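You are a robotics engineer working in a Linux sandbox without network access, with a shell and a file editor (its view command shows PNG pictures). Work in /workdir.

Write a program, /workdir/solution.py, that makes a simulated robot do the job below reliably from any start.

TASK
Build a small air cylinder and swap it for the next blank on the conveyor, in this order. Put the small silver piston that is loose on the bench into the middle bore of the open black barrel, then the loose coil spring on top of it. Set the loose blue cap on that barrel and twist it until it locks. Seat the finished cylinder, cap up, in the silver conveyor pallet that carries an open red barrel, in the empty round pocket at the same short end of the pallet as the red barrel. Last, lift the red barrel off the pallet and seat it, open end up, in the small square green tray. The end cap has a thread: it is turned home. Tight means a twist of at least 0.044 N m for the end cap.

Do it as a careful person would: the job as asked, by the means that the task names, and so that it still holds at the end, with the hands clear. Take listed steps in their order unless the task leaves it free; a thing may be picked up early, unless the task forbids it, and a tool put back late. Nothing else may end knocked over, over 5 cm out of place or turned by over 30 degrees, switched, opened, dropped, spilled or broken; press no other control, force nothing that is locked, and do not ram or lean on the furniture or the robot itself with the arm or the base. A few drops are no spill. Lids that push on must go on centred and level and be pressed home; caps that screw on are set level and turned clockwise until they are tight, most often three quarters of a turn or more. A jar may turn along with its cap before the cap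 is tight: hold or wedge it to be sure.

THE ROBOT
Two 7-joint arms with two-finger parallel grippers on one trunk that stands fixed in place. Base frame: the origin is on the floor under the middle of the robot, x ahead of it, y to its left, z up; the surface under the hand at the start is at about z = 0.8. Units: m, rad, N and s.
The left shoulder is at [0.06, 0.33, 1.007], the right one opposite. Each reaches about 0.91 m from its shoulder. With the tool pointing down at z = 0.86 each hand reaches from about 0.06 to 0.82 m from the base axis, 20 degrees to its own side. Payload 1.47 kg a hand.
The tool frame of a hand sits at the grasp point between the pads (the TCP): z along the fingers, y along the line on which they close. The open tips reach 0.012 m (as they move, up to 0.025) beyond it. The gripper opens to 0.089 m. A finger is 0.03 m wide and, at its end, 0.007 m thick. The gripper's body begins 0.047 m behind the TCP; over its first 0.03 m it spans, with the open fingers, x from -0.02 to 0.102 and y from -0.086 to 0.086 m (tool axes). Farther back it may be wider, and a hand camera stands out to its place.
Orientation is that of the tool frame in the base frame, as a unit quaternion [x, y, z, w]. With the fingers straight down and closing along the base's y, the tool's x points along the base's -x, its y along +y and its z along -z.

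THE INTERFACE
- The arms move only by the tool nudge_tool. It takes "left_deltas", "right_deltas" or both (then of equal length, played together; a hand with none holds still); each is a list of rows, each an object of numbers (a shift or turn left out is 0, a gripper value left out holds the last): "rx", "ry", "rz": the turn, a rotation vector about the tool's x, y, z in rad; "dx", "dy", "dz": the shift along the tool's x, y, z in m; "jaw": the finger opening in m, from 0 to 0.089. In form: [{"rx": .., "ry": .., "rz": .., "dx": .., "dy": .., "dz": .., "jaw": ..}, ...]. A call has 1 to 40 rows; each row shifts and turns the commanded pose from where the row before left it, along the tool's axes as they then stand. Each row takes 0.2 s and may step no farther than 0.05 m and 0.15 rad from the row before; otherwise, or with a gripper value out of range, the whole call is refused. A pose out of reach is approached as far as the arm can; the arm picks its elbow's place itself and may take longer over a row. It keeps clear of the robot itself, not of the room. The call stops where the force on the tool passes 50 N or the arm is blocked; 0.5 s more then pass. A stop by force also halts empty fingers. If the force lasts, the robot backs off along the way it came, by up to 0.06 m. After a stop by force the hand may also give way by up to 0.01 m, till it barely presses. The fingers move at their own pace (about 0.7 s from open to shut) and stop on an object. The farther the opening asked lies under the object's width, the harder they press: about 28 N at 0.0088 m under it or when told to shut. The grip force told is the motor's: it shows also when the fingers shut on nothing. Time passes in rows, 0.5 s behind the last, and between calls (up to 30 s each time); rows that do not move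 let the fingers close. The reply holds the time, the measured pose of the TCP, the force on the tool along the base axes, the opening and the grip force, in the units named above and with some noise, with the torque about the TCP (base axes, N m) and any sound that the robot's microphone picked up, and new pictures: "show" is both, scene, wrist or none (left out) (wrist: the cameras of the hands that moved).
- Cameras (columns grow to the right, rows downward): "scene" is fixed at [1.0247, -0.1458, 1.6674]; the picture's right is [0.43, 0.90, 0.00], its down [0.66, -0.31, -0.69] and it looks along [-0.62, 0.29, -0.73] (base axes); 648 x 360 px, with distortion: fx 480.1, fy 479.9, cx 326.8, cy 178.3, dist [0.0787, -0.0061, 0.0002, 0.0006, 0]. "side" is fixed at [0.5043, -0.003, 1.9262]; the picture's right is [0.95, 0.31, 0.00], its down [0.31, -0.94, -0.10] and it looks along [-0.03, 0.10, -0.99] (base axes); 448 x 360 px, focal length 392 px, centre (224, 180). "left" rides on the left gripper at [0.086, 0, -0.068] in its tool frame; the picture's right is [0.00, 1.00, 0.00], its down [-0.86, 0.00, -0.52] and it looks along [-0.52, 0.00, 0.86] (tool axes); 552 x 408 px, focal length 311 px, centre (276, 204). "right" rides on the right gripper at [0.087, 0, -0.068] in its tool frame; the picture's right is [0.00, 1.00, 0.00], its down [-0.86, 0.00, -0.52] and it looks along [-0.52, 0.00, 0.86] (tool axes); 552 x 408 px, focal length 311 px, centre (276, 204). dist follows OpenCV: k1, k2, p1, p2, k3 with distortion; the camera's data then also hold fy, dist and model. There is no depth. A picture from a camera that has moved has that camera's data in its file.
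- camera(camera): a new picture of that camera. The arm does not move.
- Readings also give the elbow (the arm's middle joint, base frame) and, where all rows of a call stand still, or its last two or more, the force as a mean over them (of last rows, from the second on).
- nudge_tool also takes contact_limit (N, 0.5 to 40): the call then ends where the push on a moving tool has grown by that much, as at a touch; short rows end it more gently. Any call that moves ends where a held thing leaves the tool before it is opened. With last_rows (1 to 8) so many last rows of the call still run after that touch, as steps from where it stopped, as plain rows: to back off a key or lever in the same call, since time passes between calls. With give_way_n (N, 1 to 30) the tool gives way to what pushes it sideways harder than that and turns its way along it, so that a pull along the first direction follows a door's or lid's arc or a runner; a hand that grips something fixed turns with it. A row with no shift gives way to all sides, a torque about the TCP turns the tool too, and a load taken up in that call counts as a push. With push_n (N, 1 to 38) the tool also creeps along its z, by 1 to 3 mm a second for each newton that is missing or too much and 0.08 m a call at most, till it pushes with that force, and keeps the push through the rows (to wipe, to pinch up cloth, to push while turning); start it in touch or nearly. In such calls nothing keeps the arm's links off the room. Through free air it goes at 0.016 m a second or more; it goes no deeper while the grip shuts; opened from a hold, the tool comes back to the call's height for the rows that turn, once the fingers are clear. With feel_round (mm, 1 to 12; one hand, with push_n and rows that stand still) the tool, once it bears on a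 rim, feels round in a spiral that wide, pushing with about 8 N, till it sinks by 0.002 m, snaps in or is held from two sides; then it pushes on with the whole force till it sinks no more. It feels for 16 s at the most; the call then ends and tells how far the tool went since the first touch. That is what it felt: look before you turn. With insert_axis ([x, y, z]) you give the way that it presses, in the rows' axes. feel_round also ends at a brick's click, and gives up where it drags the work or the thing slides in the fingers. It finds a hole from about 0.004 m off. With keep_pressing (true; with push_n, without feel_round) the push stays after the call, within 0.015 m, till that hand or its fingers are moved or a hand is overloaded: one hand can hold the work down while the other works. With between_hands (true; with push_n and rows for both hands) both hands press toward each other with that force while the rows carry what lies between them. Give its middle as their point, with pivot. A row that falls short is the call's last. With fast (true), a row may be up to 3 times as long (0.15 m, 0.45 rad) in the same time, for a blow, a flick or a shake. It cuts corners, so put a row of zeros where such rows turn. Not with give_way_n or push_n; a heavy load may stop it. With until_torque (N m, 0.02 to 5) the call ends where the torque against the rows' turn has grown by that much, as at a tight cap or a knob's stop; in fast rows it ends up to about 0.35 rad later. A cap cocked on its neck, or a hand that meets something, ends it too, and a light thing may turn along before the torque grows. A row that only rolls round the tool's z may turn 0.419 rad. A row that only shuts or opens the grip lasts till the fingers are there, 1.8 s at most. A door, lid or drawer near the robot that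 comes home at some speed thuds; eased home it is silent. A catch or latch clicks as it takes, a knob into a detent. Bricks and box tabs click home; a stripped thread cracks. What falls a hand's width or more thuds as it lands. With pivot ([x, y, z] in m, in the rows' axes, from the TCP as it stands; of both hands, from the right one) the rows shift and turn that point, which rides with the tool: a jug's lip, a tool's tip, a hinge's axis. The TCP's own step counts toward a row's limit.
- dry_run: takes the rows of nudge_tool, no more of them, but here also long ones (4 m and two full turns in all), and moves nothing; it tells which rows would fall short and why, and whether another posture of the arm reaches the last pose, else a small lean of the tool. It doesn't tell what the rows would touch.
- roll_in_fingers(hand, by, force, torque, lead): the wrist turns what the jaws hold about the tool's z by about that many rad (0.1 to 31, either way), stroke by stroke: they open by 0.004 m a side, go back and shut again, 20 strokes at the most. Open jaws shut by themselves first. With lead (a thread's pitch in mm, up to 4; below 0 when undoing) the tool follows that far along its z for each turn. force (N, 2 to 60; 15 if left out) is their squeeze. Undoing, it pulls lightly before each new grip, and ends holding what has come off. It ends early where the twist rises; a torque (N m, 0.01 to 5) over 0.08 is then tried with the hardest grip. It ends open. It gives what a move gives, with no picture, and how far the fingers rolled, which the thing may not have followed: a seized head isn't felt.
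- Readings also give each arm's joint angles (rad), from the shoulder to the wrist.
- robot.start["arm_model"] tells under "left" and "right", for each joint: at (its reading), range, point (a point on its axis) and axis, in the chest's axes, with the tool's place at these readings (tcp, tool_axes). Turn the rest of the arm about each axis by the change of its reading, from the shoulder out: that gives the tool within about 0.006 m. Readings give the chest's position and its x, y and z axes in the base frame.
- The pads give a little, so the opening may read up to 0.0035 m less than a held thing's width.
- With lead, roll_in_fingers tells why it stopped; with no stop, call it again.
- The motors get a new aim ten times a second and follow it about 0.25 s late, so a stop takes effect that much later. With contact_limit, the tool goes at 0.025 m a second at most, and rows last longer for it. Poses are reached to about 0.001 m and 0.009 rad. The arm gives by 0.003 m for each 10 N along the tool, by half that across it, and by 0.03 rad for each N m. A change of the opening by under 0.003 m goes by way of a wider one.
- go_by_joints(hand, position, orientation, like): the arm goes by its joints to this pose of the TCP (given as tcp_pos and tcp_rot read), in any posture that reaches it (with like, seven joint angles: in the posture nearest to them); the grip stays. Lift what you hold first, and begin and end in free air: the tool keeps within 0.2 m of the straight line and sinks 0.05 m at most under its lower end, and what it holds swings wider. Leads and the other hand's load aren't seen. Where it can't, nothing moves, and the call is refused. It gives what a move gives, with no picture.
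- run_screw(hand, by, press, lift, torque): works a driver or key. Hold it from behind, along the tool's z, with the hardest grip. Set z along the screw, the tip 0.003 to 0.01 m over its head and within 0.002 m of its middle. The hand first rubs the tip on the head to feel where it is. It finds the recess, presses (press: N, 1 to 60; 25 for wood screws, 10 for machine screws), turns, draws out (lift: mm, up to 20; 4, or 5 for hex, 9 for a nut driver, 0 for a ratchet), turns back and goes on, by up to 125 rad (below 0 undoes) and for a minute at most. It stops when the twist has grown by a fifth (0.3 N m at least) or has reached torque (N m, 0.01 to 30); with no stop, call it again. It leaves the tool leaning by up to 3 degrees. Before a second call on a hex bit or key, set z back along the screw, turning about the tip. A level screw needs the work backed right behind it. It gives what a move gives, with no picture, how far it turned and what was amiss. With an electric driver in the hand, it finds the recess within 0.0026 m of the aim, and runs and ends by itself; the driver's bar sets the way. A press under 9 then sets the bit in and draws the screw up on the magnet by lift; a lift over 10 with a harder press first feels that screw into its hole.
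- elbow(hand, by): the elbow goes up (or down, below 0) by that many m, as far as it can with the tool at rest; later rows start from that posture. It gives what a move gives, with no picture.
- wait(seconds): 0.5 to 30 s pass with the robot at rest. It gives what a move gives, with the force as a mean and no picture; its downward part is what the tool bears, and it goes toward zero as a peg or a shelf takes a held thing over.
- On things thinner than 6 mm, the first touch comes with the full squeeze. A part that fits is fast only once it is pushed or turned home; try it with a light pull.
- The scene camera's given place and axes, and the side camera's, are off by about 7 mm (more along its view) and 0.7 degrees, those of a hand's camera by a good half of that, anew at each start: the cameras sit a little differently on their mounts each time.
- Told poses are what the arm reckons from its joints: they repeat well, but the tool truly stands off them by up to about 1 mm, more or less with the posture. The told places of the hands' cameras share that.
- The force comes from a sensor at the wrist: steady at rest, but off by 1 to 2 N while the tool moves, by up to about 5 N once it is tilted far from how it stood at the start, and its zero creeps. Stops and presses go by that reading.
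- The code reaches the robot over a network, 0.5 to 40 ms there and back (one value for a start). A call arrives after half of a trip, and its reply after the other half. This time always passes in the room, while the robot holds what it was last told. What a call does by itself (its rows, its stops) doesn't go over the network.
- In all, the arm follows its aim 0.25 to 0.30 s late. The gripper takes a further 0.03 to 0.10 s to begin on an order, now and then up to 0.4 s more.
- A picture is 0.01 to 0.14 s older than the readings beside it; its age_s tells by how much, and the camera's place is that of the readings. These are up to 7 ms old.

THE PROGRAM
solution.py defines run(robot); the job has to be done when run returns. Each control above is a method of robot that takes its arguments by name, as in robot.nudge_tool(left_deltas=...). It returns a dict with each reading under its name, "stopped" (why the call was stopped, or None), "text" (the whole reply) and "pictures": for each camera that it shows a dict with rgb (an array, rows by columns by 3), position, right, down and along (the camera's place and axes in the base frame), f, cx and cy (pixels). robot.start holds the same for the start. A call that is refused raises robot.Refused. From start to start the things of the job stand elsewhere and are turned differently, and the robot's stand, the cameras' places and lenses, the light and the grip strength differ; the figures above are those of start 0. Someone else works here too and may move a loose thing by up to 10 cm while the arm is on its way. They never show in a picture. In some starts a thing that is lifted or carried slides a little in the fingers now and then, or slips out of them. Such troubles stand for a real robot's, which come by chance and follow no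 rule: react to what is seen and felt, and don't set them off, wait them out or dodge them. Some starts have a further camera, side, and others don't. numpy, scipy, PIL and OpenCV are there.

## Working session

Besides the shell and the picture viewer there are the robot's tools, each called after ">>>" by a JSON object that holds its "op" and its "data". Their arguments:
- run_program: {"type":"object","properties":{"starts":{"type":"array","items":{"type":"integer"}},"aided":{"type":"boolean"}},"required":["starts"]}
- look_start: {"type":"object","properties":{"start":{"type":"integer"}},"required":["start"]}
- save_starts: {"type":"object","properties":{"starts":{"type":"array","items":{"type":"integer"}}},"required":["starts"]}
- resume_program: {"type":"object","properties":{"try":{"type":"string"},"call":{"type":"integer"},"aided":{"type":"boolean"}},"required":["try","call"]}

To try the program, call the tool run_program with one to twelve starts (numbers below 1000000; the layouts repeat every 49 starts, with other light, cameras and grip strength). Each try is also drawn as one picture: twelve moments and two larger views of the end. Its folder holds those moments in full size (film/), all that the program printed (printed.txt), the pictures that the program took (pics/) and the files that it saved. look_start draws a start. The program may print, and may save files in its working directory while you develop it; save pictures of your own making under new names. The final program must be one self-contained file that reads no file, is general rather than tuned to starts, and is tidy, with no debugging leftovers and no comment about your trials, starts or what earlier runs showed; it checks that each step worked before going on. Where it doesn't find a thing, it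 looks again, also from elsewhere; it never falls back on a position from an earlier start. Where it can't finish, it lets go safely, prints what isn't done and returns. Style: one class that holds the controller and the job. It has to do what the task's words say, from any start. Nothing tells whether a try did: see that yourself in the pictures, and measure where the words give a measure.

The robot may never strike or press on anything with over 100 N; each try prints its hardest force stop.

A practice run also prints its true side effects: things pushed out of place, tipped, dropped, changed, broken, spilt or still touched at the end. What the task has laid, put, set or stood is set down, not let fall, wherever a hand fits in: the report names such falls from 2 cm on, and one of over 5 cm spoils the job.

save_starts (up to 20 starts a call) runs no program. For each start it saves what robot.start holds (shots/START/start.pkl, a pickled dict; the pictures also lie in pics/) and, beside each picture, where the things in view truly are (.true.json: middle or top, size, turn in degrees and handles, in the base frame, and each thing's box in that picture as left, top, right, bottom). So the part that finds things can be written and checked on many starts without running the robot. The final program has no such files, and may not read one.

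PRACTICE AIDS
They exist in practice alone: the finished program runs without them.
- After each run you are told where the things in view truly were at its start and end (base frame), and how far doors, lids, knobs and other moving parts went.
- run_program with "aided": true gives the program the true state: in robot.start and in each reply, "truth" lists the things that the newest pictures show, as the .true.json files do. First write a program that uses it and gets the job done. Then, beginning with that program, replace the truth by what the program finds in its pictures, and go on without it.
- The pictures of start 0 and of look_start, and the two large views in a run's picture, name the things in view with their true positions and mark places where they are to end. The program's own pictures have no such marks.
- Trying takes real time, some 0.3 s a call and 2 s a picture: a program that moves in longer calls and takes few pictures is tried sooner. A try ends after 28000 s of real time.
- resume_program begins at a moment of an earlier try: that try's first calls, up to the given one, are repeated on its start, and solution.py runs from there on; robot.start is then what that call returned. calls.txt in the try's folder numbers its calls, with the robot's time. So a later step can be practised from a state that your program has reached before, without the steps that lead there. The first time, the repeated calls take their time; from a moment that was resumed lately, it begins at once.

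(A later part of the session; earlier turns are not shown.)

View /workdir/runs/052_start153/film.png

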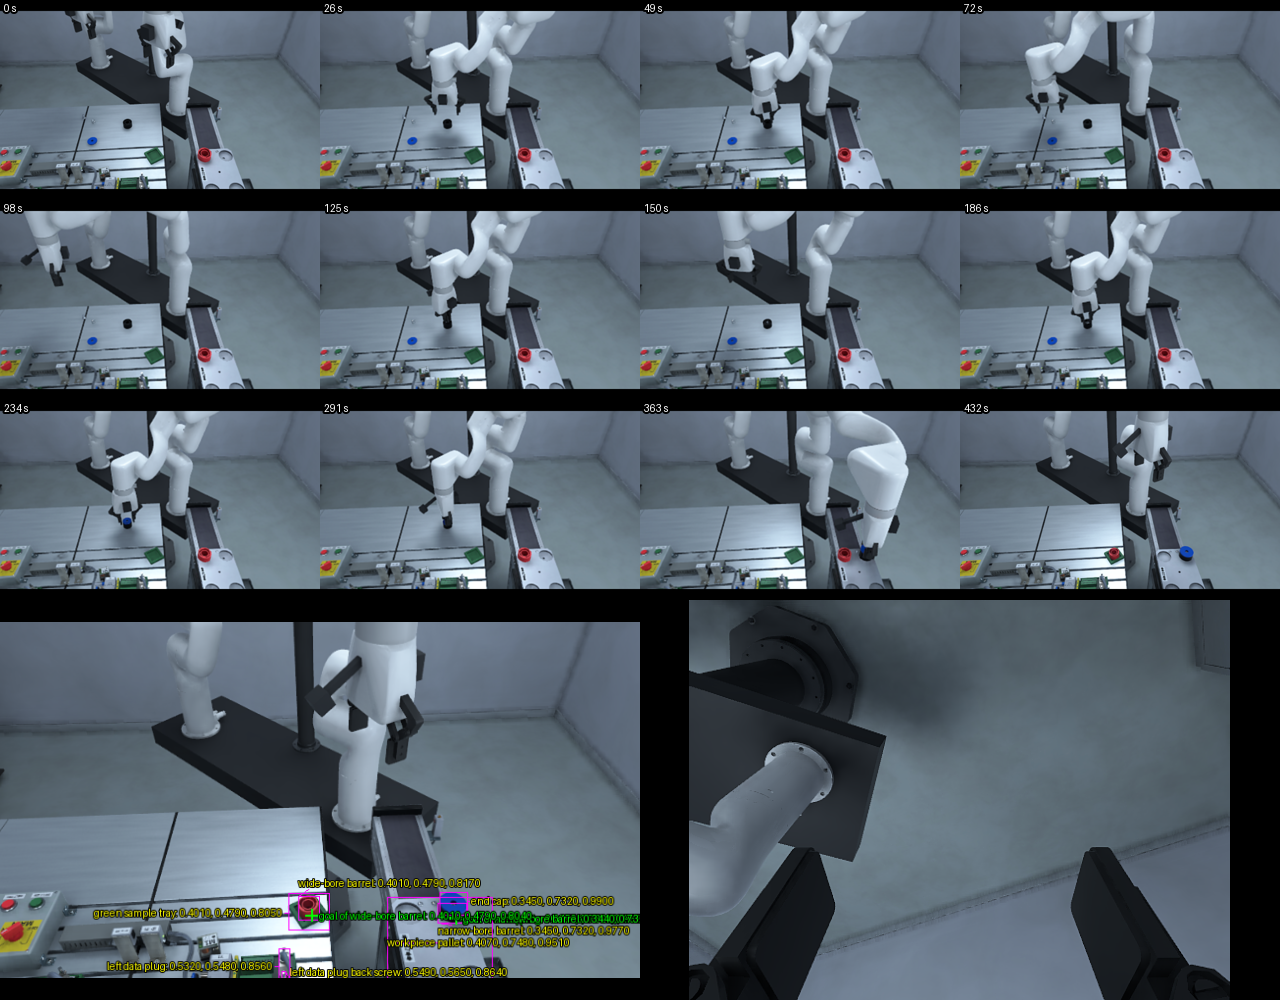

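```bash
cd /workdir; ls runs/052_start153; grep -n "until_torque" runs/052_start153/calls.txt | cut -c1-260; for d in runs/052_*; do echo $d $(grep -c until_torque $d/calls.txt); done
```

```text
calls.txt
film
film.png
pics
printed.txt
solution.py
runs/052_start147 0
runs/052_start148 0
runs/052_start149 0
runs/052_start150 0
runs/052_start151 0
runs/052_start152 0
runs/052_start153 0
runs/052_start154 0
runs/052_start155 0
runs/052_start156 0
runs/052_start158 0
runs/052_start159 0
```

```bash
cd /workdir; sed -n 195,222p runs/052_start153/calls.txt | cut -c1-220; cat dev/dbg.py | sed -n 1,200p | grep -n -A14 "twist"
```

```text
195 276.9 s nudge_tool
196 279.2 s nudge_tool
197 279.9 s nudge_tool
198 281.7 s nudge_tool
199 282.8 s nudge_tool
200 284.9 s nudge_tool
201 285.7 s nudge_tool
202 287.4 s nudge_tool
203 288.6 s nudge_tool
204 291.3 s nudge_tool
205 292.9 s nudge_tool
206 294.1 s nudge_tool
207 297.2 s nudge_tool
208 298.4 s nudge_tool
209 300.9 s nudge_tool
210 301.6 s nudge_tool
211 303.0 s nudge_tool
212 303.0 s camera
213 306.3 s nudge_tool
214 307.4 s nudge_tool
215 310.2 s nudge_tool
216 318.1 s nudge_tool
217 320.4 s nudge_tool
218 321.5 s nudge_tool
219 324.2 s nudge_tool
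220 327.1 s nudge_tool
221 327.2 s camera
222 329.2 s nudge_tool
152:    def twist(self, *a):
153:        r = super().twist(*a); self.note('   twist', np.degrees(r), self.pose()[0], self.reading[self.hand + '_moment']); return r
154-
155-    def in_bore(self, thing):
156-        r = super().in_bore(thing); b = self.places[BARREL.name]
157-        self.note('   in bore', r, glint(self.view, b, *thing.shows) - glint(self.view, b, 0.0105, 0.023)); return r
158-
159-    def pick(self, thing):
160-        super().pick(thing); self.state('PICKED ' + thing.name)
161-
162-    def complete(self, step):
163-        self.note('STEP', 'call', self.calls, self.hand); return super().complete(step)
164-
165-    def save(self):
166-        pickle.dump(self.log, open('log.pkl', 'wb'))
167-
```

```bash
cd /workdir; grep -h "twist" runs/04[0-7]_*/say.txt 2>/dev/null | tail -24 | cut -c1-140; ls -d runs/04* | sed 's/_start.*//' | uniq -c; diff <(sed -n '/def twist/,/def seat/p' dev/main_v9.py) <(sed -n '/def twist/,/def seat/p' dev/main.py)
```

```text
 312.6    twist 48.4101 [ 0.3181 -0.0072  0.8551] [0.0, -0.13, 0.02]
 314.7    twist 1.1107 [ 0.32   -0.0045  0.8551] [0.07, -0.12, 0.0]
 290.2    twist 48.4315 [ 0.4374 -0.0562  0.8544] [-0.12, 0.04, 0.02]
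 292.4    twist 0.7151 [ 0.4398 -0.0544  0.8542] [-0.11, 0.11, 0.02]
 295.2    twist 47.0867 [ 0.4993 -0.0247  0.8537] [-0.03, 0.13, 0.01]
 297.3    twist 0.742 [ 0.5016 -0.0227  0.8538] [-0.01, 0.06, 0.0]
 406.2    twist 47.3644 [ 0.3327 -0.0048  0.8543] [-0.02, 0.01, 0.01]
 408.4    twist 1.0545 [ 0.3347 -0.0022  0.8543] [-0.06, 0.06, 0.01]
 333.8    twist 47.325 [ 0.318  -0.0556  0.8546] [-0.05, 0.03, 0.0]
 335.9    twist 1.0096 [ 0.3201 -0.0538  0.8542] [-0.07, 0.09, 0.0]
 421.0    twist 47.5984 [ 0.369  -0.0357  0.8544] [0.01, 0.08, 0.01]
 423.1    twist 0.9234 [ 0.3716 -0.0333  0.8543] [0.03, 0.1, 0.01]
 371.3    twist 47.5945 [0.2614 0.2203 0.8543] [-0.05, 0.05, 0.0]
 373.5    twist 1.7854 [0.2649 0.2184 0.8543] [-0.01, -0.03, 0.0]
 404.2    twist 48.9902 [ 0.3281 -0.02    0.8544] [-0.07, 0.0, 0.0]
 406.4    twist 2.128 [ 0.3303 -0.018   0.8547] [-0.06, 0.03, 0.02]
 344.8    twist 47.5006 [ 0.4387 -0.055   0.8544] [-0.04, 0.09, 0.02]
 347.1    twist 1.9404 [ 0.4411 -0.052   0.8545] [-0.1, 0.08, 0.01]
 331.5    twist 47.1939 [ 0.4276 -0.0032  0.8539] [-0.01, -0.07, 0.0]
 333.9    twist 4.1668 [ 0.4294 -0.0062  0.854 ] [-0.01, -0.03, 0.0]
 275.8    twist 48.439 [0.3215 0.0218 0.854 ] [-0.07, -0.05, 0.01]
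 278.0    twist 1.711 [0.3238 0.0243 0.8541] [-0.08, 0.0, 0.01]
 260.4    twist 47.8867 [ 0.4855 -0.1297  0.8542] [-0.11, 0.1, -0.02]
 262.8    twist 3.8628 [ 0.4883 -0.1282  0.8542] [-0.07, 0.1, -0.01]
      4 runs/040
      6 runs/041
      3 runs/042
      3 runs/043
     12 runs/044
      8 runs/045
     12 runs/046
      3 runs/047
     12 runs/048
     12 runs/049
```

>>> {"op": "run_program", "data": {"starts": [160,161,162,163,164,165,166,167,168,169,170,171]}}

```text
start 160: the program ran to its end; ended at 427 s after 269 calls; force stops 0; side effects: none; picture: runs/053_start160/film.png
truly, at the start (base frame, m): small piston middle [0.462, -0.031, 0.811], turned -115.0 degrees; barrel black top [0.483, -0.13, 0.802], turned -153.0 degrees; coil spring middle [0.32, 0.003, 0.808], turned 6.0 degrees; narrow-bore barrel middle [0.483, -0.13, 0.812], turned -116.0 degrees; pallet 07 front left pocket top [0.761, 0.274, 0.965], turned -90.0 degrees; wide-bore barrel middle [0.761, 0.208, 0.977], turned -80.0 degrees; green sample tray top [0.567, -0.234, 0.804], turned 48.0 degrees
truly, at the end (base frame, m): barrel black top [0.761, 0.275, 0.967], turned -113.0 degrees; narrow-bore barrel middle [0.761, 0.275, 0.977], turned -76.0 degrees; pallet 07 front left pocket top [0.761, 0.274, 0.965], turned -90.0 degrees; wide-bore barrel middle [0.566, -0.233, 0.816], turned -118.0 degrees; green sample tray top [0.567, -0.234, 0.804], turned 48.0 degrees
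truly, parts that move: left data plug front screw turns from 0 (shut) to 720 (open) degrees: 0 at the start, 0 to 0 on the way, 0 at the end; belt start button slides from 0 (shut) to 3 (open) mm: -0 at the start, -0 to -0 on the way, -0 at the end; breaker box door turns from 0 (shut) to 100 (open) degrees: 0 at the start, 0 to 0 on the way, 0 at the end; right data plug front screw turns from 0 (shut) to 720 (open) degrees: 0 at the start, 0 to 0 on the way, 0 at the end; main switch turns from 0 (shut) to 90 (open) degrees: 90 at the start, 90 to 90 on the way, 90 at the end; belt direction switch turns from 0 (shut) to 90 (open) degrees: 0 at the start, 0 to 0 on the way, 0 at the end; circuit breaker turns from 0 (shut) to 50 (open) degrees: 50 at the start, 50 to 50 on the way, 50 at the end; belt stop button slides from 0 (shut) to 3 (open) mm: -0 at the start, -0 to -0 on the way, -0 at the end
The job is done.

start 161: the program ran to its end; ended at 468 s after 309 calls; force stops 0; side effects: none; picture: runs/053_start161/film.png
truly, at the start (base frame, m): small piston middle [0.4, -0.29, 0.811], turned 85.0 degrees; barrel black top [0.399, -0.141, 0.802], turned 54.0 degrees; coil spring middle [0.331, -0.286, 0.808], turned 9.0 degrees; narrow-bore barrel middle [0.399, -0.141, 0.812], turned 91.0 degrees; pallet 07 front left pocket top [0.711, 0.274, 0.965], turned -90.0 degrees; wide-bore barrel middle [0.711, 0.208, 0.977], turned -80.0 degrees; green sample tray top [0.544, 0.043, 0.804], turned -173.0 degrees; end cap middle [0.333, -0.2, 0.804], turned -90.0 degrees; relay module middle [0.503, -0.125, 0.821], turned -78.0 degrees
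truly, at the end (base frame, m): barrel black top [0.711, 0.275, 0.967], turned 96.0 degrees; narrow-bore barrel middle [0.711, 0.275, 0.977], turned 133.0 degrees; pallet 07 front left pocket top [0.711, 0.274, 0.965], turned -90.0 degrees; wide-bore barrel middle [0.543, 0.042, 0.816], turned -100.0 degrees; green sample tray top [0.544, 0.043, 0.804], turned -173.0 degrees; belt stop button middle [0.555, -0.493, 0.854], slid to -0.0 (shut 0.0, open 0.003); belt start button middle [0.555, -0.445, 0.854], slid to -0.0 (shut 0.0, open 0.003)
truly, parts that move: left data plug front screw turns from 0 (shut) to 720 (open) degrees: 0 at the start, 0 to 0 on the way, 0 at the end; circuit breaker turns from 0 (shut) to 50 (open) degrees: 50 at the start, 50 to 50 on the way, 50 at the end; breaker box door turns from 0 (shut) to 100 (open) degrees: 0 at the start, 0 to 0 on the way, 0 at the end; belt start button slides from 0 (shut) to 3 (open) mm: -0 at the start, -0 to -0 on the way, -0 at the end; main switch turns from 0 (shut) to 90 (open) degrees: 90 at the start, 90 to 90 on the way, 90 at the end; belt stop button slides from 0 (shut) to 3 (open) mm: -0 at the start, -0 to -0 on the way, -0 at the end; right data plug front screw turns from 0 (shut) to 720 (open) degrees: 0 at the start, 0 to 0 on the way, 0 at the end; right data plug back screw turns from 0 (shut) to 720 (open) degrees: 0 at the start, 0 to 0 on the way, 0 at the end
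The job is done.

start 162: the program ran to its end; ended at 481 s after 333 calls; force stops 0; side effects: none; picture: runs/053_start162/film.png
truly, at the start (base frame, m): small piston middle [0.489, -0.208, 0.811], turned -62.0 degrees; barrel black top [0.362, -0.083, 0.802], turned 114.0 degrees; coil spring middle [0.456, -0.017, 0.808], turned 127.0 degrees; narrow-bore barrel middle [0.362, -0.083, 0.812], turned 151.0 degrees; pallet 07 front left pocket top [0.711, 0.274, 0.965], turned -90.0 degrees; wide-bore barrel middle [0.711, 0.208, 0.977], turned -80.0 degrees; green sample tray top [0.518, 0.047, 0.804], turned 67.0 degrees; green sample tray middle [0.518, 0.047, 0.805], turned 67.0 degrees
truly, at the end (base frame, m): small piston middle [0.711, 0.275, 0.978], turned -1.0 degrees; barrel black top [0.711, 0.275, 0.967], turned 156.0 degrees; narrow-bore barrel middle [0.711, 0.275, 0.977], turned -167.0 degrees; pallet 07 front left pocket top [0.711, 0.274, 0.965], turned -90.0 degrees; wide-bore barrel middle [0.519, 0.048, 0.816], turned -101.0 degrees; green sample tray top [0.518, 0.047, 0.804], turned 67.0 degrees; cap feed button middle [0.555, -0.541, 0.854], slid to -0.0 (shut 0.0, open 0.003); spring feed button middle [0.555, -0.589, 0.854], slid to -0.0 (shut 0.0, open 0.003); belt stop button middle [0.555, -0.493, 0.854], slid to -0.0 (shut 0.0, open 0.003); belt start button middle [0.555, -0.445, 0.854], slid to -0.0 (shut 0.0, open 0.003)
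truly, parts that move: left data plug front screw turns from 0 (shut) to 720 (open) degrees: 0 at the start, 0 to 0 on the way, 0 at the end; breaker box door turns from 0 (shut) to 100 (open) degrees: 0 at the start, 0 to 0 on the way, 0 at the end; left data plug back screw turns from 0 (shut) to 720 (open) degrees: 0 at the start, 0 to 0 on the way, 0 at the end; belt start button slides from 0 (shut) to 3 (open) mm: -0 at the start, -0 to -0 on the way, -0 at the end; right data plug front screw turns from 0 (shut) to 720 (open) degrees: 0 at the start, 0 to 0 on the way, 0 at the end; belt stop button slides from 0 (shut) to 3 (open) mm: -0 at the start, -0 to -0 on the way, -0 at the end; main switch turns from 0 (shut) to 90 (open) degrees: 90 at the start, 90 to 90 on the way, 90 at the end; right data plug back screw turns from 0 (shut) to 720 (open) degrees: 0 at the start, 0 to 0 on the way, 0 at the end
Trouble: that is the spring, not the piston.
The job is done.

start 163: the program ran to its end; ended at 455 s after 317 calls; force stops 0; side effects: none; picture: runs/053_start163/film.png
truly, at the start (base frame, m): small piston middle [0.312, 0.255, 0.811], turned 172.0 degrees; barrel black top [0.337, 0.32, 0.802], turned 56.0 degrees; coil spring middle [0.396, 0.293, 0.808], turned 5.0 degrees; narrow-bore barrel middle [0.337, 0.32, 0.812], turned 93.0 degrees; pallet 07 front left pocket top [0.344, 0.732, 0.965], turned -45.0 degrees; wide-bore barrel middle [0.391, 0.685, 0.977], turned -35.0 degrees; green sample tray top [0.392, 0.434, 0.804], turned 103.0 degrees; workpiece pallet middle [0.407, 0.748, 0.951], turned -45.0 degrees; left data plug middle [0.532, 0.548, 0.856], turned -45.0 degrees; relay module middle [0.493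, 0.426, 0.821], turned -33.0 degrees; green sample tray middle [0.392, 0.434, 0.805], turned 103.0 degrees; end cap middle [0.426, 0.253, 0.804], turned -45.0 degrees
truly, at the end (base frame, m): small piston middle [0.343, 0.733, 0.978], turned -126.0 degrees; barrel black top [0.343, 0.732, 0.967], turned 108.0 degrees; coil spring middle [0.343, 0.733, 0.98], turned 63.0 degrees; narrow-bore barrel middle [0.343, 0.732, 0.977], turned 145.0 degrees; pallet 07 front left pocket top [0.344, 0.732, 0.965], turned -45.0 degrees; wide-bore barrel middle [0.391, 0.433, 0.816], turned -65.0 degrees; green sample tray top [0.391, 0.434, 0.804], turned 103.0 degrees; end cap middle [0.343, 0.732, 0.99], turned 21.0 degrees; workpiece pallet middle [0.407, 0.748, 0.951], turned -45.0 degrees; left data plug front screw middle [0.516, 0.531, 0.864], turned to 0.0 degrees (shut 0.0, open 720.0); left data plug middle [0.532, 0.548, 0.856], turned -45.0 degrees; green sample tray middle [0.391, 0.434, 0.805], turned 103.0 degrees; relay module middle [0.493, 0.426, 0.821], turned -33.0 degrees
truly, parts that move: breaker box door turns from 0 (shut) to 100 (open) degrees: 0 at the start, 0 to 0 on the way, 0 at the end; left data plug front screw turns from 0 (shut) to 720 (open) degrees: 0 at the start, 0 to 0 on the way, 0 at the end; belt start button slides from 0 (shut) to 3 (open) mm: -0 at the start, -0 to -0 on the way, -0 at the end; main switch turns from 0 (shut) to 90 (open) degrees: 90 at the start, 90 to 90 on the way, 90 at the end; belt stop button slides from 0 (shut) to 3 (open) mm: -0 at the start, -0 to -0 on the way, -0 at the end; right data plug front screw turns from 0 (shut) to 720 (open) degrees: 0 at the start, 0 to 0 on the way, 0 at the end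; right data plug back screw turns from 0 (shut) to 720 (open) degrees: 0 at the start, 0 to 0 on the way, 0 at the end; pallet stop slides from 0 (shut) to 28 (open) mm: -0 at the start, -0 to -0 on the way, -0 at the end
Trouble: that is the spring, not the piston.
The job is done.

start 164: the program ran to its end; ended at 740 s after 494 calls; force stops 0; side effects: none; picture: runs/053_start164/film.png
truly, at the start (base frame, m): small piston middle [0.258, -0.13, 0.811], turned -31.0 degrees; barrel black top [0.31, 0.006, 0.802], turned 62.0 degrees; coil spring middle [0.486, -0.313, 0.808], turned 99.0 degrees; narrow-bore barrel middle [0.31, 0.006, 0.812], turned 99.0 degrees; pallet 07 front left pocket top [0.711, 0.274, 0.965], turned -90.0 degrees; wide-bore barrel middle [0.711, 0.208, 0.977], turned -80.0 degrees; green sample tray top [0.506, -0.187, 0.804], turned -47.0 degrees; end cap middle [0.43, -0.171, 0.804], turned -90.0 degrees
truly, at the end (base frame, m): small piston middle [0.711, 0.274, 0.978], turned -5.0 degrees; barrel black top [0.71, 0.274, 0.967], turned 100.0 degrees; coil spring middle [0.711, 0.274, 0.98], turned 157.0 degrees; narrow-bore barrel middle [0.71, 0.274, 0.977], turned 137.0 degrees; pallet 07 front left pocket top [0.711, 0.274, 0.965], turned -90.0 degrees; wide-bore barrel middle [0.506, -0.189, 0.816], turned -119.0 degrees; green sample tray top [0.506, -0.187, 0.804], turned -47.0 degrees
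truly, parts that move: circuit breaker turns from 0 (shut) to 50 (open) degrees: 50 at the start, 50 to 50 on the way, 50 at the end; breaker box door turns from 0 (shut) to 100 (open) degrees: 0 at the start, 0 to 0 on the way, 0 at the end; left data plug back screw turns from 0 (shut) to 720 (open) degrees: 0 at the start, 0 to 0 on the way, 0 at the end; right data plug front screw turns from 0 (shut) to 720 (open) degrees: 0 at the start, 0 to 0 on the way, 0 at the end; belt start button slides from 0 (shut) to 3 (open) mm: -0 at the start, -0 to -0 on the way, -0 at the end; belt stop button slides from 0 (shut) to 3 (open) mm: -0 at the start, -0 to -0 on the way, -0 at the end; cap feed button slides from 0 (shut) to 3 (open) mm: -0 at the start, -0 to -0 on the way, -0 at the end; spring feed button slides from 0 (shut) to 3 (open) mm: -0 at the start, -0 to -0 on the way, -0 at the end
Trouble: the fingers missed the spring.
Trouble: the spring is not where it was seen.
Trouble: the cylinder did not go into the pocket.
The job is done.

start 165: the program ran to its end; ended at 570 s after 385 calls; force stops 0; side effects: none; picture: runs/053_start165/film.png
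truly, at the start (base frame, m): small piston middle [0.419, -0.297, 0.811], turned -18.0 degrees; barrel black top [0.503, -0.11, 0.802], turned 12.0 degrees; coil spring middle [0.453, -0.288, 0.808], turned 169.0 degrees; narrow-bore barrel middle [0.503, -0.11, 0.812], turned 49.0 degrees; pallet 07 front left pocket top [0.761, 0.224, 0.965], turned -90.0 degrees; wide-bore barrel middle [0.761, 0.158, 0.977], turned -80.0 degrees; green sample tray top [0.572, -0.006, 0.804], turned 56.0 degrees; end cap middle [0.379, -0.25, 0.804], turned -90.0 degrees
truly, at the end (base frame, m): small piston middle [0.761, 0.225, 0.978], turned 27.0 degrees; barrel black top [0.761, 0.225, 0.967], turned 42.0 degrees; narrow-bore barrel middle [0.761, 0.225, 0.977], turned 79.0 degrees; pallet 07 front left pocket top [0.761, 0.224, 0.965], turned -90.0 degrees; wide-bore barrel middle [0.572, -0.006, 0.816], turned -100.0 degrees; green sample tray top [0.572, -0.006, 0.804], turned 56.0 degrees
truly, parts that move: left data plug back screw turns from 0 (shut) to 720 (open) degrees: 0 at the start, 0 to 0 on the way, 0 at the end; breaker box door turns from 0 (shut) to 100 (open) degrees: 0 at the start, 0 to 0 on the way, 0 at the end; main switch turns from 0 (shut) to 90 (open) degrees: 90 at the start, 90 to 90 on the way, 90 at the end; right data plug front screw turns from 0 (shut) to 720 (open) degrees: 0 at the start, 0 to 0 on the way, 0 at the end; belt start button slides from 0 (shut) to 3 (open) mm: -0 at the start, -0 to -0 on the way, -0 at the end; belt stop button slides from 0 (shut) to 3 (open) mm: -0 at the start, -0 to -0 on the way, -0 at the end; cap feed button slides from 0 (shut) to 3 (open) mm: -0 at the start, -0 to -0 on the way, -0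 at the end; belt direction switch turns from 0 (shut) to 90 (open) degrees: 0 at the start, 0 to 0 on the way, 0 at the end
Trouble: that is the spring, not the piston.
Trouble: the piston is not where it was seen.
The job is done.

start 166: the program ran to its end; ended at 467 s after 312 calls; force stops 0; side effects: none; picture: runs/053_start166/film.png
truly, at the start (base frame, m): small piston middle [0.322, -0.082, 0.811], turned 84.0 degrees; barrel black top [0.415, -0.123, 0.802], turned -82.0 degrees; coil spring middle [0.342, -0.246, 0.808], turned 110.0 degrees; narrow-bore barrel middle [0.415, -0.123, 0.812], turned -45.0 degrees; pallet 07 front left pocket top [0.711, 0.224, 0.965], turned -90.0 degrees; wide-bore barrel middle [0.711, 0.158, 0.977], turned -80.0 degrees; green sample tray top [0.581, -0.012, 0.804], turned -170.0 degrees; end cap middle [0.43, -0.191, 0.804], turned -90.0 degrees
truly, at the end (base frame, m): small piston middle [0.711, 0.224, 0.978], turned 104.0 degrees; barrel black top [0.711, 0.224, 0.967], turned -45.0 degrees; coil spring middle [0.711, 0.224, 0.98], turned 145.0 degrees; narrow-bore barrel middle [0.711, 0.224, 0.977], turned -8.0 degrees; pallet 07 front left pocket top [0.711, 0.224, 0.965], turned -90.0 degrees; wide-bore barrel middle [0.582, -0.012, 0.816], turned -99.0 degrees; green sample tray top [0.581, -0.012, 0.804], turned -170.0 degrees
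truly, parts that move: breaker box door turns from 0 (shut) to 100 (open) degrees: 0 at the start, 0 to 0 on the way, 0 at the end; main switch turns from 0 (shut) to 90 (open) degrees: 90 at the start, 90 to 90 on the way, 90 at the end; belt start button slides from 0 (shut) to 3 (open) mm: -0 at the start, -0 to -0 on the way, -0 at the end; belt stop button slides from 0 (shut) to 3 (open) mm: -0 at the start, -0 to -0 on the way, -0 at the end; right data plug front screw turns from 0 (shut) to 720 (open) degrees: 0 at the start, 0 to 0 on the way, 0 at the end; left data plug front screw turns from 0 (shut) to 720 (open) degrees: 0 at the start, 0 to 0 on the way, 0 at the end; left data plug back screw turns from 0 (shut) to 720 (open) degrees: 0 at the start, 0 to 0 on the way, 0 at the end; left clamp knob turns from 0 (shut) to 180 (open) degrees: 0 at the start, 0 to 0 on the way, 0 at the end
Trouble: the spring is not where it was seen.
The job is done.

start 167: the program ran to its end; ended at 441 s after 298 calls; force stops 0; side effects: none; picture: runs/053_start167/film.png
truly, at the start (base frame, m): small piston middle [0.46, -0.353, 0.811], turned -39.0 degrees; barrel black top [0.465, -0.181, 0.802], turned 26.0 degrees; coil spring middle [0.415, -0.414, 0.808], turned -149.0 degrees; narrow-bore barrel middle [0.465, -0.181, 0.812], turned 63.0 degrees; pallet 07 front left pocket top [0.711, 0.224, 0.965], turned -90.0 degrees; wide-bore barrel middle [0.711, 0.158, 0.977], turned -80.0 degrees; green sample tray top [0.556, -0.032, 0.804], turned -131.0 degrees
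truly, at the end (base frame, m): small piston middle [0.711, 0.225, 0.978], turned 36.0 degrees; barrel black top [0.711, 0.225, 0.967], turned 63.0 degrees; narrow-bore barrel middle [0.711, 0.225, 0.977], turned 100.0 degrees; pallet 07 front left pocket top [0.711, 0.224, 0.965], turned -90.0 degrees; wide-bore barrel middle [0.557, -0.032, 0.816], turned -101.0 degrees; green sample tray top [0.556, -0.032, 0.804], turned -130.0 degrees; belt stop button middle [0.555, -0.543, 0.854], slid to -0.0 (shut 0.0, open 0.003); cap feed button middle [0.555, -0.591, 0.854], slid to -0.0 (shut 0.0, open 0.003); belt start button middle [0.555, -0.495, 0.854], slid to -0.0 (shut 0.0, open 0.003)
truly, parts that move: left data plug front screw turns from 0 (shut) to 720 (open) degrees: 0 at the start, 0 to 0 on the way, 0 at the end; right data plug front screw turns from 0 (shut) to 720 (open) degrees: 0 at the start, 0 to 0 on the way, 0 at the end; belt start button slides from 0 (shut) to 3 (open) mm: -0 at the start, -0 to -0 on the way, -0 at the end; belt stop button slides from 0 (shut) to 3 (open) mm: -0 at the start, -0 to -0 on the way, -0 at the end; main switch turns from 0 (shut) to 90 (open) degrees: 90 at the start, 90 to 90 on the way, 90 at the end; cap feed button slides from 0 (shut) to 3 (open) mm: -0 at the start, -0 to -0 on the way, -0 at the end; right data plug back screw turns from 0 (shut) to 720 (open) degrees: 0 at the start, 0 to 0 on the way, 0 at the end; belt direction switch turns from 0 (shut) to 90 (open) degrees: 0 at the start, 0 to 0 on the way, 0 at the end
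The job is done.

start 168: the program ran to its end; ended at 422 s after 278 calls; force stops 0; side effects: none; picture: runs/053_start168/film.png
truly, at the start (base frame, m): small piston middle [0.449, 0.196, 0.811], turned -45.0 degrees; barrel black top [0.414, 0.272, 0.802], turned -47.0 degrees; coil spring middle [0.271, 0.206, 0.808], turned 27.0 degrees; narrow-bore barrel middle [0.414, 0.272, 0.812], turned -10.0 degrees; pallet 07 front left pocket top [0.344, 0.732, 0.965], turned -45.0 degrees; wide-bore barrel middle [0.391, 0.685, 0.977], turned -35.0 degrees; green sample tray top [0.463, 0.407, 0.804], turned -67.0 degrees; end cap middle [0.408, 0.125, 0.804], turned -45.0 degrees
truly, at the end (base frame, m): small piston middle [0.344, 0.731, 0.978], turned 13.0 degrees; barrel black top [0.344, 0.731, 0.967], turned 9.0 degrees; coil spring middle [0.344, 0.731, 0.98], turned 101.0 degrees; narrow-bore barrel middle [0.344, 0.731, 0.977], turned 46.0 degrees; pallet 07 front left pocket top [0.344, 0.732, 0.965], turned -45.0 degrees; wide-bore barrel middle [0.462, 0.406, 0.816], turned -71.0 degrees; green sample tray top [0.463, 0.407, 0.804], turned -67.0 degrees; end cap middle [0.344, 0.731, 0.99], turned 37.0 degrees; workpiece pallet middle [0.407, 0.748, 0.951], turned -45.0 degrees; left data plug front screw middle [0.516, 0.531, 0.864], turned to 0.0 degrees (shut 0.0, open 720.0); left data plug back screw middle [0.549, 0.565, 0.864], turned to 0.0 degrees (shut 0.0, open 720.0); left data plug middle [0.532, 0.548, 0.856], turned -45.0 degrees
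truly, parts that move: left data plug front screw turns from 0 (shut) to 720 (open) degrees: 0 at the start, 0 to 0 on the way, 0 at the end; left data plug back screw turns from 0 (shut) to 720 (open) degrees: 0 at the start, 0 to 0 on the way, 0 at the end; breaker box door turns from 0 (shut) to 100 (open) degrees: 0 at the start, 0 to 0 on the way, 0 at the end; belt start button slides from 0 (shut) to 3 (open) mm: -0 at the start, -0 to -0 on the way, -0 at the end; belt stop button slides from 0 (shut) to 3 (open) mm: -0 at the start, -0 to -0 on the way, -0 at the end; main switch turns from 0 (shut) to 90 (open) degrees: 90 at the start, 90 to 90 on the way, 90 at the end; right data plug front screw turns from 0 (shut) to 720 (open) degrees: 0 at the start, 0 to 0 on the way, 0 at the end; cap feed button slides from 0 (shut) to 3 (open) mm: -0 at the start, -0 to -0 on the way, -0 at the end
The job is done.

start 169: the program ran to its end; ended at 536 s after 350 calls; force stops 0; side effects: none; picture: runs/053_start169/film.png
truly, at the start (base frame, m): small piston middle [0.283, 0.029, 0.811], turned 119.0 degrees; barrel black top [0.394, -0.088, 0.802], turned 85.0 degrees; coil spring middle [0.373, -0.301, 0.808], turned 35.0 degrees; narrow-bore barrel middle [0.394, -0.088, 0.812], turned 122.0 degrees; pallet 07 front left pocket top [0.711, 0.274, 0.965], turned -90.0 degrees; wide-bore barrel middle [0.711, 0.208, 0.977], turned -80.0 degrees; green sample tray top [0.515, -0.088, 0.804], turned 78.0 degrees; end cap middle [0.461, -0.2, 0.804], turned -90.0 degrees
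truly, at the end (base frame, m): small piston middle [0.712, 0.274, 0.978], turned 137.0 degrees; barrel black top [0.711, 0.274, 0.967], turned 117.0 degrees; narrow-bore barrel middle [0.711, 0.274, 0.977], turned 154.0 degrees; pallet 07 front left pocket top [0.711, 0.274, 0.965], turned -90.0 degrees; wide-bore barrel middle [0.515, -0.088, 0.816], turned -112.0 degrees; green sample tray top [0.515, -0.088, 0.804], turned 78.0 degrees
truly, parts that move: left data plug front screw turns from 0 (shut) to 720 (open) degrees: 0 at the start, 0 to 0 on the way, 0 at the end; breaker box door turns from 0 (shut) to 100 (open) degrees: 0 at the start, 0 to 0 on the way, 0 at the end; left data plug back screw turns from 0 (shut) to 720 (open) degrees: 0 at the start, 0 to 0 on the way, 0 at the end; circuit breaker turns from 0 (shut) to 50 (open) degrees: 50 at the start, 50 to 50 on the way, 50 at the end; belt start button slides from 0 (shut) to 3 (open) mm: -0 at the start, -0 to -0 on the way, -0 at the end; right data plug front screw turns from 0 (shut) to 720 (open) degrees: 0 at the start, 0 to 0 on the way, 0 at the end; belt stop button slides from 0 (shut) to 3 (open) mm: -0 at the start, -0 to -0 on the way, -0 at the end; main switch turns from 0 (shut) to 90 (open) degrees: 90 at the start, 90 to 90 on the way, 90 at the end
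Trouble: the black barrel is not where it was seen.
Trouble: the spring slipped out of the fingers.
The job is done.

start 170: the program ran to its end; ended at 544 s after 351 calls; force stops 0; side effects: none; picture: runs/053_start170/film.png
truly, at the start (base frame, m): small piston middle [0.388, -0.245, 0.811], turned 144.0 degrees; barrel black top [0.272, 0.023, 0.802], turned 55.0 degrees; coil spring middle [0.343, -0.056, 0.808], turned 100.0 degrees; narrow-bore barrel middle [0.272, 0.023, 0.812], turned 92.0 degrees; pallet 07 front left pocket top [0.711, 0.274, 0.965], turned -90.0 degrees; wide-bore barrel middle [0.711, 0.208, 0.977], turned -80.0 degrees; green sample tray top [0.528, -0.121, 0.804], turned 2.0 degrees
truly, at the end (base frame, m): small piston middle [0.712, 0.274, 0.978], turned -131.0 degrees; barrel black top [0.711, 0.274, 0.967], turned 100.0 degrees; coil spring middle [0.712, 0.274, 0.98], turned 161.0 degrees; narrow-bore barrel middle [0.711, 0.274, 0.977], turned 137.0 degrees; pallet 07 front left pocket top [0.711, 0.274, 0.965], turned -90.0 degrees; wide-bore barrel middle [0.527, -0.121, 0.816], turned -113.0 degrees; green sample tray top [0.528, -0.121, 0.804], turned 2.0 degrees; belt start button middle [0.555, -0.445, 0.854], slid to -0.0 (shut 0.0, open 0.003)
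truly, parts that move: circuit breaker turns from 0 (shut) to 50 (open) degrees: 50 at the start, 50 to 50 on the way, 50 at the end; breaker box door turns from 0 (shut) to 100 (open) degrees: 0 at the start, 0 to 0 on the way, 0 at the end; left data plug front screw turns from 0 (shut) to 720 (open) degrees: 0 at the start, 0 to 0 on the way, 0 at the end; belt start button slides from 0 (shut) to 3 (open) mm: -0 at the start, -0 to -0 on the way, -0 at the end; belt stop button slides from 0 (shut) to 3 (open) mm: -0 at the start, -0 to -0 on the way, -0 at the end; right data plug front screw turns from 0 (shut) to 720 (open) degrees: 0 at the start, 0 to 0 on the way, 0 at the end; cap feed button slides from 0 (shut) to 3 (open) mm: -0 at the start, -0 to -0 on the way, -0 at the end; belt direction switch turns from 0 (shut) to 90 (open) degrees: 0 at the start, 0 to 0 on the way, 0 at the end
Trouble: that is the spring, not the piston.
Trouble: the fingers missed the piston.
The job is done.

start 171: the program ran to its end; ended at 511 s after 340 calls; force stops 0; side effects: none; picture: runs/053_start171/film.png
truly, at the start (base frame, m): small piston middle [0.402, -0.303, 0.811], turned 92.0 degrees; barrel black top [0.376, -0.069, 0.802], turned -136.0 degrees; coil spring middle [0.42, -0.14, 0.808], turned 95.0 degrees; narrow-bore barrel middle [0.376, -0.069, 0.812], turned -99.0 degrees; pallet 07 front left pocket top [0.711, 0.274, 0.965], turned -90.0 degrees; wide-bore barrel middle [0.711, 0.208, 0.977], turned -80.0 degrees; green sample tray top [0.579, -0.148, 0.804], turned -61.0 degrees; relay module middle [0.494, -0.125, 0.821], turned -78.0 degrees; end cap middle [0.324, -0.2, 0.804], turned -90.0 degrees; belt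 start button middle [0.555, -0.445, 0.854], slid to -0.0 (shut 0.0, open 0.003); belt stop button middle [0.555, -0.493, 0.854], slid to -0.0 (shut 0.0, open 0.003); main switch middle [0.622, -0.453, 0.861], turned to 90.0 degrees (shut 0.0, open 90.0)
truly, at the end (base frame, m): barrel black top [0.71, 0.274, 0.967], turned -95.0 degrees; narrow-bore barrel middle [0.71, 0.274, 0.977], turned -58.0 degrees; pallet 07 front left pocket top [0.711, 0.274, 0.965], turned -90.0 degrees; wide-bore barrel middle [0.579, -0.148, 0.816], turned -112.0 degrees; green sample tray top [0.579, -0.148, 0.804], turned -61.0 degrees; cap feed button middle [0.555, -0.541, 0.854], slid to -0.0 (shut 0.0, open 0.003); spring feed button middle [0.555, -0.589, 0.854], slid to -0.0 (shut 0.0, open 0.003); belt stop button middle [0.555, -0.493, 0.854], slid to -0.0 (shut 0.0, open 0.003); belt start button middle [0.555, -0.445, 0.854], slid to -0.0 (shut 0.0, open 0.003)
truly, parts that move: belt start button slides from 0 (shut) to 3 (open) mm: -0 at the start, -0 to -0 on the way, -0 at the end; belt stop button slides from 0 (shut) to 3 (open) mm: -0 at the start, -0 to -0 on the way, -0 at the end; main switch turns from 0 (shut) to 90 (open) degrees: 90 at the start, 90 to 90 on the way, 90 at the end; left data plug front screw turns from 0 (shut) to 720 (open) degrees: 0 at the start, 0 to 0 on the way, 0 at the end; breaker box door turns from 0 (shut) to 100 (open) degrees: 0 at the start, 0 to 0 on the way, 0 at the end; right data plug front screw turns from 0 (shut) to 720 (open) degrees: 0 at the start, 0 to 0 on the way, 0 at the end; cap feed button slides from 0 (shut) to 3 (open) mm: -0 at the start, -0 to -0 on the way, -0 at the end; belt direction switch turns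 from 0 (shut) to 90 (open) degrees: 0 at the start, 0 to 0 on the way, 0 at the end
Trouble: that is the spring, not the piston.
The job is done.
```

```bash
cd /workdir; ls runs/053_start164/pics | grep png | tr '\n' ' '; echo; grep -n camera runs/053_start164/calls.txt | tail -50 | awk '{printf "%s(%s) ", $1, $2}'; echo; cat dev/y2.py; ls runs/053_start169/pics | grep png | tr '\n' ' '
```

```text
000_left.png 000_right.png 000_scene.png 000_side.png 004_right.png 007_right.png 011_right.png 013_right.png 015_right.png 018_right.png 020_right.png 035_right.png 040_right.png 044_right.png 049_right.png 053_right.png 056_right.png 058_right.png 076_right.png 083_right.png 087_right.png 090_right.png 093_right.png 098_right.png 103_right.png 107_right.png 112_right.png 114_right.png 117_right.png 127_right.png 132_right.png 137_right.png 141_right.png 146_right.png 148_right.png 150_right.png 155_right.png 157_right.png 162_right.png 166_right.png 171_right.png 175_right.png 180_right.png 183_right.png 185_right.png 203_right.png 209_right.png 212_right.png 215_right.png 220_right.png 224_right.png 240_right.png 275_right.png 289_left.png 292_left.png 294_left.png 296_left.png 298_left.png 300_left.png 312_left.png 320_left.png 322_left.png 326_left.png 336_left.png 342_left.png 346_left.png 351_left.png 361_left.png 366_left.png 372_left.png 378_left.png 383_left.png 389_left.png 395_left.png 400_left.png 405_left.png 409_left.png 413_left.png 419_left.png 425_left.png 431_left.png 436_left.png 442_left.png 452_left.png 458_left.png 470_left.png 473_left.png 483_left.png 487_left.png 493_left.png 498_left.png 507_right.png 512_left.png 515_left.png 531_left.png 535_left.png 539_left.png 
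180:180(260.1) 183:183(263.1) 187:187(269.8) 191:191(275.6) 206:206(296.5) 238:238(349.6) 250:250(377.7) 253:253(381.7) 255:255(383.4) 257:257(386.0) 259:259(388.6) 261:261(390.2) 272:272(409.8) 279:279(419.9) 281:281(421.5) 285:285(427.3) 294:294(442.4) 300:300(449.4) 304:304(455.0) 309:309(462.1) 318:318(473.7) 323:323(480.2) 329:329(488.3) 334:334(494.9) 339:339(501.9) 345:345(509.7) 350:350(516.5) 355:355(523.3) 360:360(530.0) 364:364(535.8) 368:368(541.9) 373:373(549.0) 379:379(557.2) 385:385(565.1) 390:390(572.0) 395:395(579.3) 405:405(591.9) 411:411(600.1) 422:422(618.1) 425:425(622.6) 434:434(638.2) 438:438(643.8) 444:444(652.8) 449:449(658.2) 457:457(673.7) 462:462(684.8) 465:465(689.1) 480:480(713.8) 484:484(720.1) 488:488(724.9) 
import sys,glob,cv2,numpy as np
d=sys.argv[1]; ims=[]
for n in sys.argv[2:]:
    p=glob.glob(f'{d}/pics/{int(n):03d}_[lr]*.png')[0]; im=cv2.imread(p); cv2.putText(im,n,(5,20),0,0.7,(0,255,255),2); ims.append(im)
while len(ims)%3: ims.append(ims[0]*0)
cv2.imwrite('pics/a.png',np.vstack([np.hstack(ims[i:i+3]) for i in range(0,len(ims),3)]))
000_left.png 000_right.png 000_scene.png 000_side.png 004_right.png 007_right.png 010_right.png 013_right.png 015_right.png 018_right.png 020_right.png 036_right.png 039_right.png 053_right.png 058_right.png 064_right.png 069_right.png 073_right.png 076_right.png 078_right.png 101_right.png 108_right.png 112_right.png 114_right.png 118_right.png 123_right.png 129_right.png 133_right.png 138_right.png 140_right.png 142_right.png 153_right.png 159_right.png 163_right.png 166_right.png 172_right.png 176_right.png 181_right.png 186_right.png 188_right.png 190_right.png 210_right.png 216_right.png 219_right.png 222_right.png 227_right.png 231_right.png 247_right.png 265_right.png 277_left.png 282_left.png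 284_left.png 286_left.png 288_left.png 290_left.png 302_left.png 309_left.png 311_left.png 315_left.png 324_left.png 327_left.png 332_left.png 339_left.png 344_left.png 353_left.png 356_left.png 359_left.png 374_left.png 383_left.png 387_left.png 
```

```bash
cd /workdir; python dev/y2.py runs/053_start164 322 336 346 351 361 366 372 458 470; python -c "
import cv2
a=cv2.imread('pics/a.png'); cv2.imwrite('pics/a164.png', cv2.resize(a,None,fx=0.85,fy=0.85,interpolation=cv2.INTER_AREA))"
```

```text
(no output)
```

View /workdir/pics/a164.png

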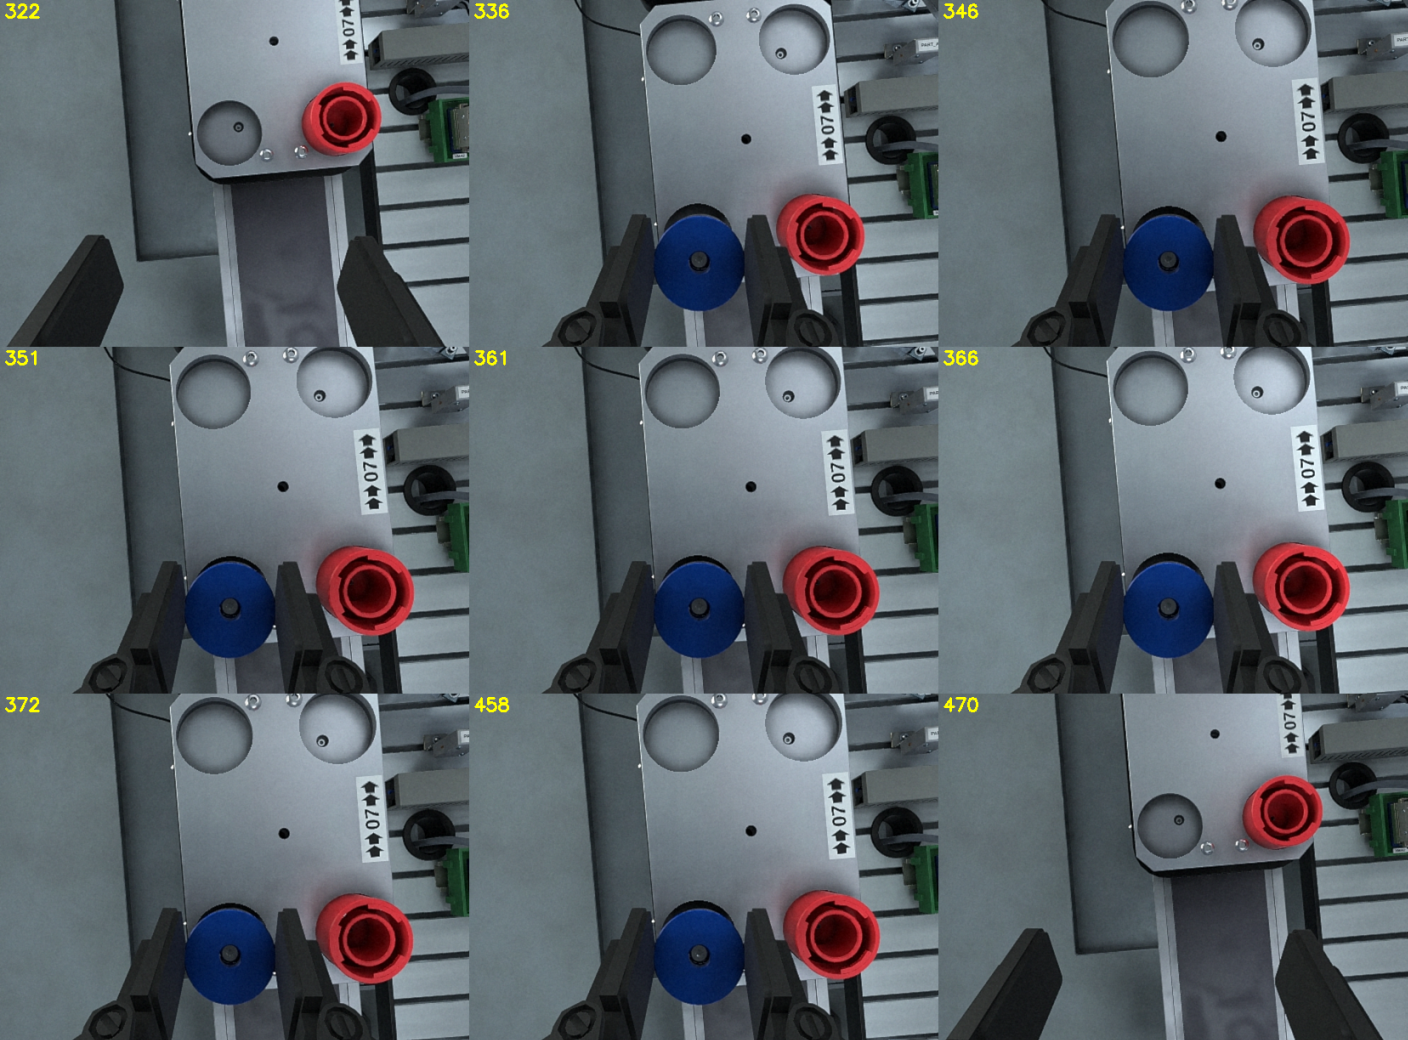

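```bash
cd /workdir; cat dev/dbg.py | cut -c1-210 | sed -n 95,152p; cat dev/main.py dev/dbg.py > solution.py
```

```text
        return self.view

    def off(self, thing, p):
        t = self.truth.get((TRUE[thing.name], False)) or self.truth.get((TRUE[thing.name], True))
        return ('off', mm((p - np.array(t.get('centre') or t['top']))[:2]), 'tilt', t.get('tilt')) if t else ()

    def search(self, thing):
        p = super().search(thing); self.note('   found', thing.name, p, *self.off(thing, p)); return p

    def overview(self, place, swing):
        self.note('   overview of', place, swing); return super().overview(place, swing)

    def examine(self, thing, place):
        FITS.clear(); p = super().examine(thing, place)
        self.note('   located', thing.name, p, FITS[:4], *(self.off(thing, p) if p is not None else ())); return p

    def identify(self, thing, place):
        FITS.clear(); p = None
        try:
            p = super().identify(thing, place); return p
        finally:
            self.note('   located', thing.name, p, FITS[:4], *(self.off(thing, p) if p is not None else ()))

    def stand_up(self, thing, place, top):
        self.note('   stand up', thing.name, place, np.degrees(np.arctan2(top[1], top[0])).round(), *self.off(thing, place), 'yaw', self.truth.get((TRUE[thing.name], False), {}).get('yaw'))
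        super().stand_up(thing, place, top)

    def follow_slide(self):
        before = self.held.point.copy(); super().follow_slide()
        if self.held.thing in TRACE:
            t = self.truth.get((TRUE[self.held.thing.name], False)) if 'truth' in self.robot.start else None
            self.note('   SLIDE', mm(self.pose()[1] @ (self.held.point - before)), *(('true-believed', mm(np.array(t['centre']) - self.held_base() - 0.0125 * UP), 'tilt', t['tilt']) if t else ()))

    def set_down(self):
        self.state('set down'); super().set_down()

    def way_is_free(self, a, b):
        r = super().way_is_free(a, b); self.log[-1]['ends'] = (a, b); self.note('   way', r, crowding(self.view, a, b)); return r

    def roomiest(self, place, width, swings):
        r = super().roomiest(place, width, swings)
        if r != swings[0]: self.note('   roomiest', r, [round(clutter(self.view, place, width, self.stance(place, s)), 2) for s in swings])
        return r

    def centre(self, place, axes):
        self.aim = place; n = self.calls; super().centre(place, axes); self.note('   centred in', self.calls - n, mm((self.held_base() - place)[:2]))

    def lower(self, distance, force, step=0.001):
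        r = super().lower(distance, force, step)
        if self.held and (r or step == 0.001):
            extra = ()
            self.note('   PECK', self.held.thing.name, r, 'z', mm(self.held_base()[2] - BENCH), 'drift', mm((self.held_base() - self.aim)[:2]), 'F', self.reading[self.hand + '_ft_force'], 'call', self.calls, *e
        return r

    def touch(self, *a, **k):
        r = super().touch(*a, **k); self.note('   top', r * 1000); return r

    def twist(self, *a):
```

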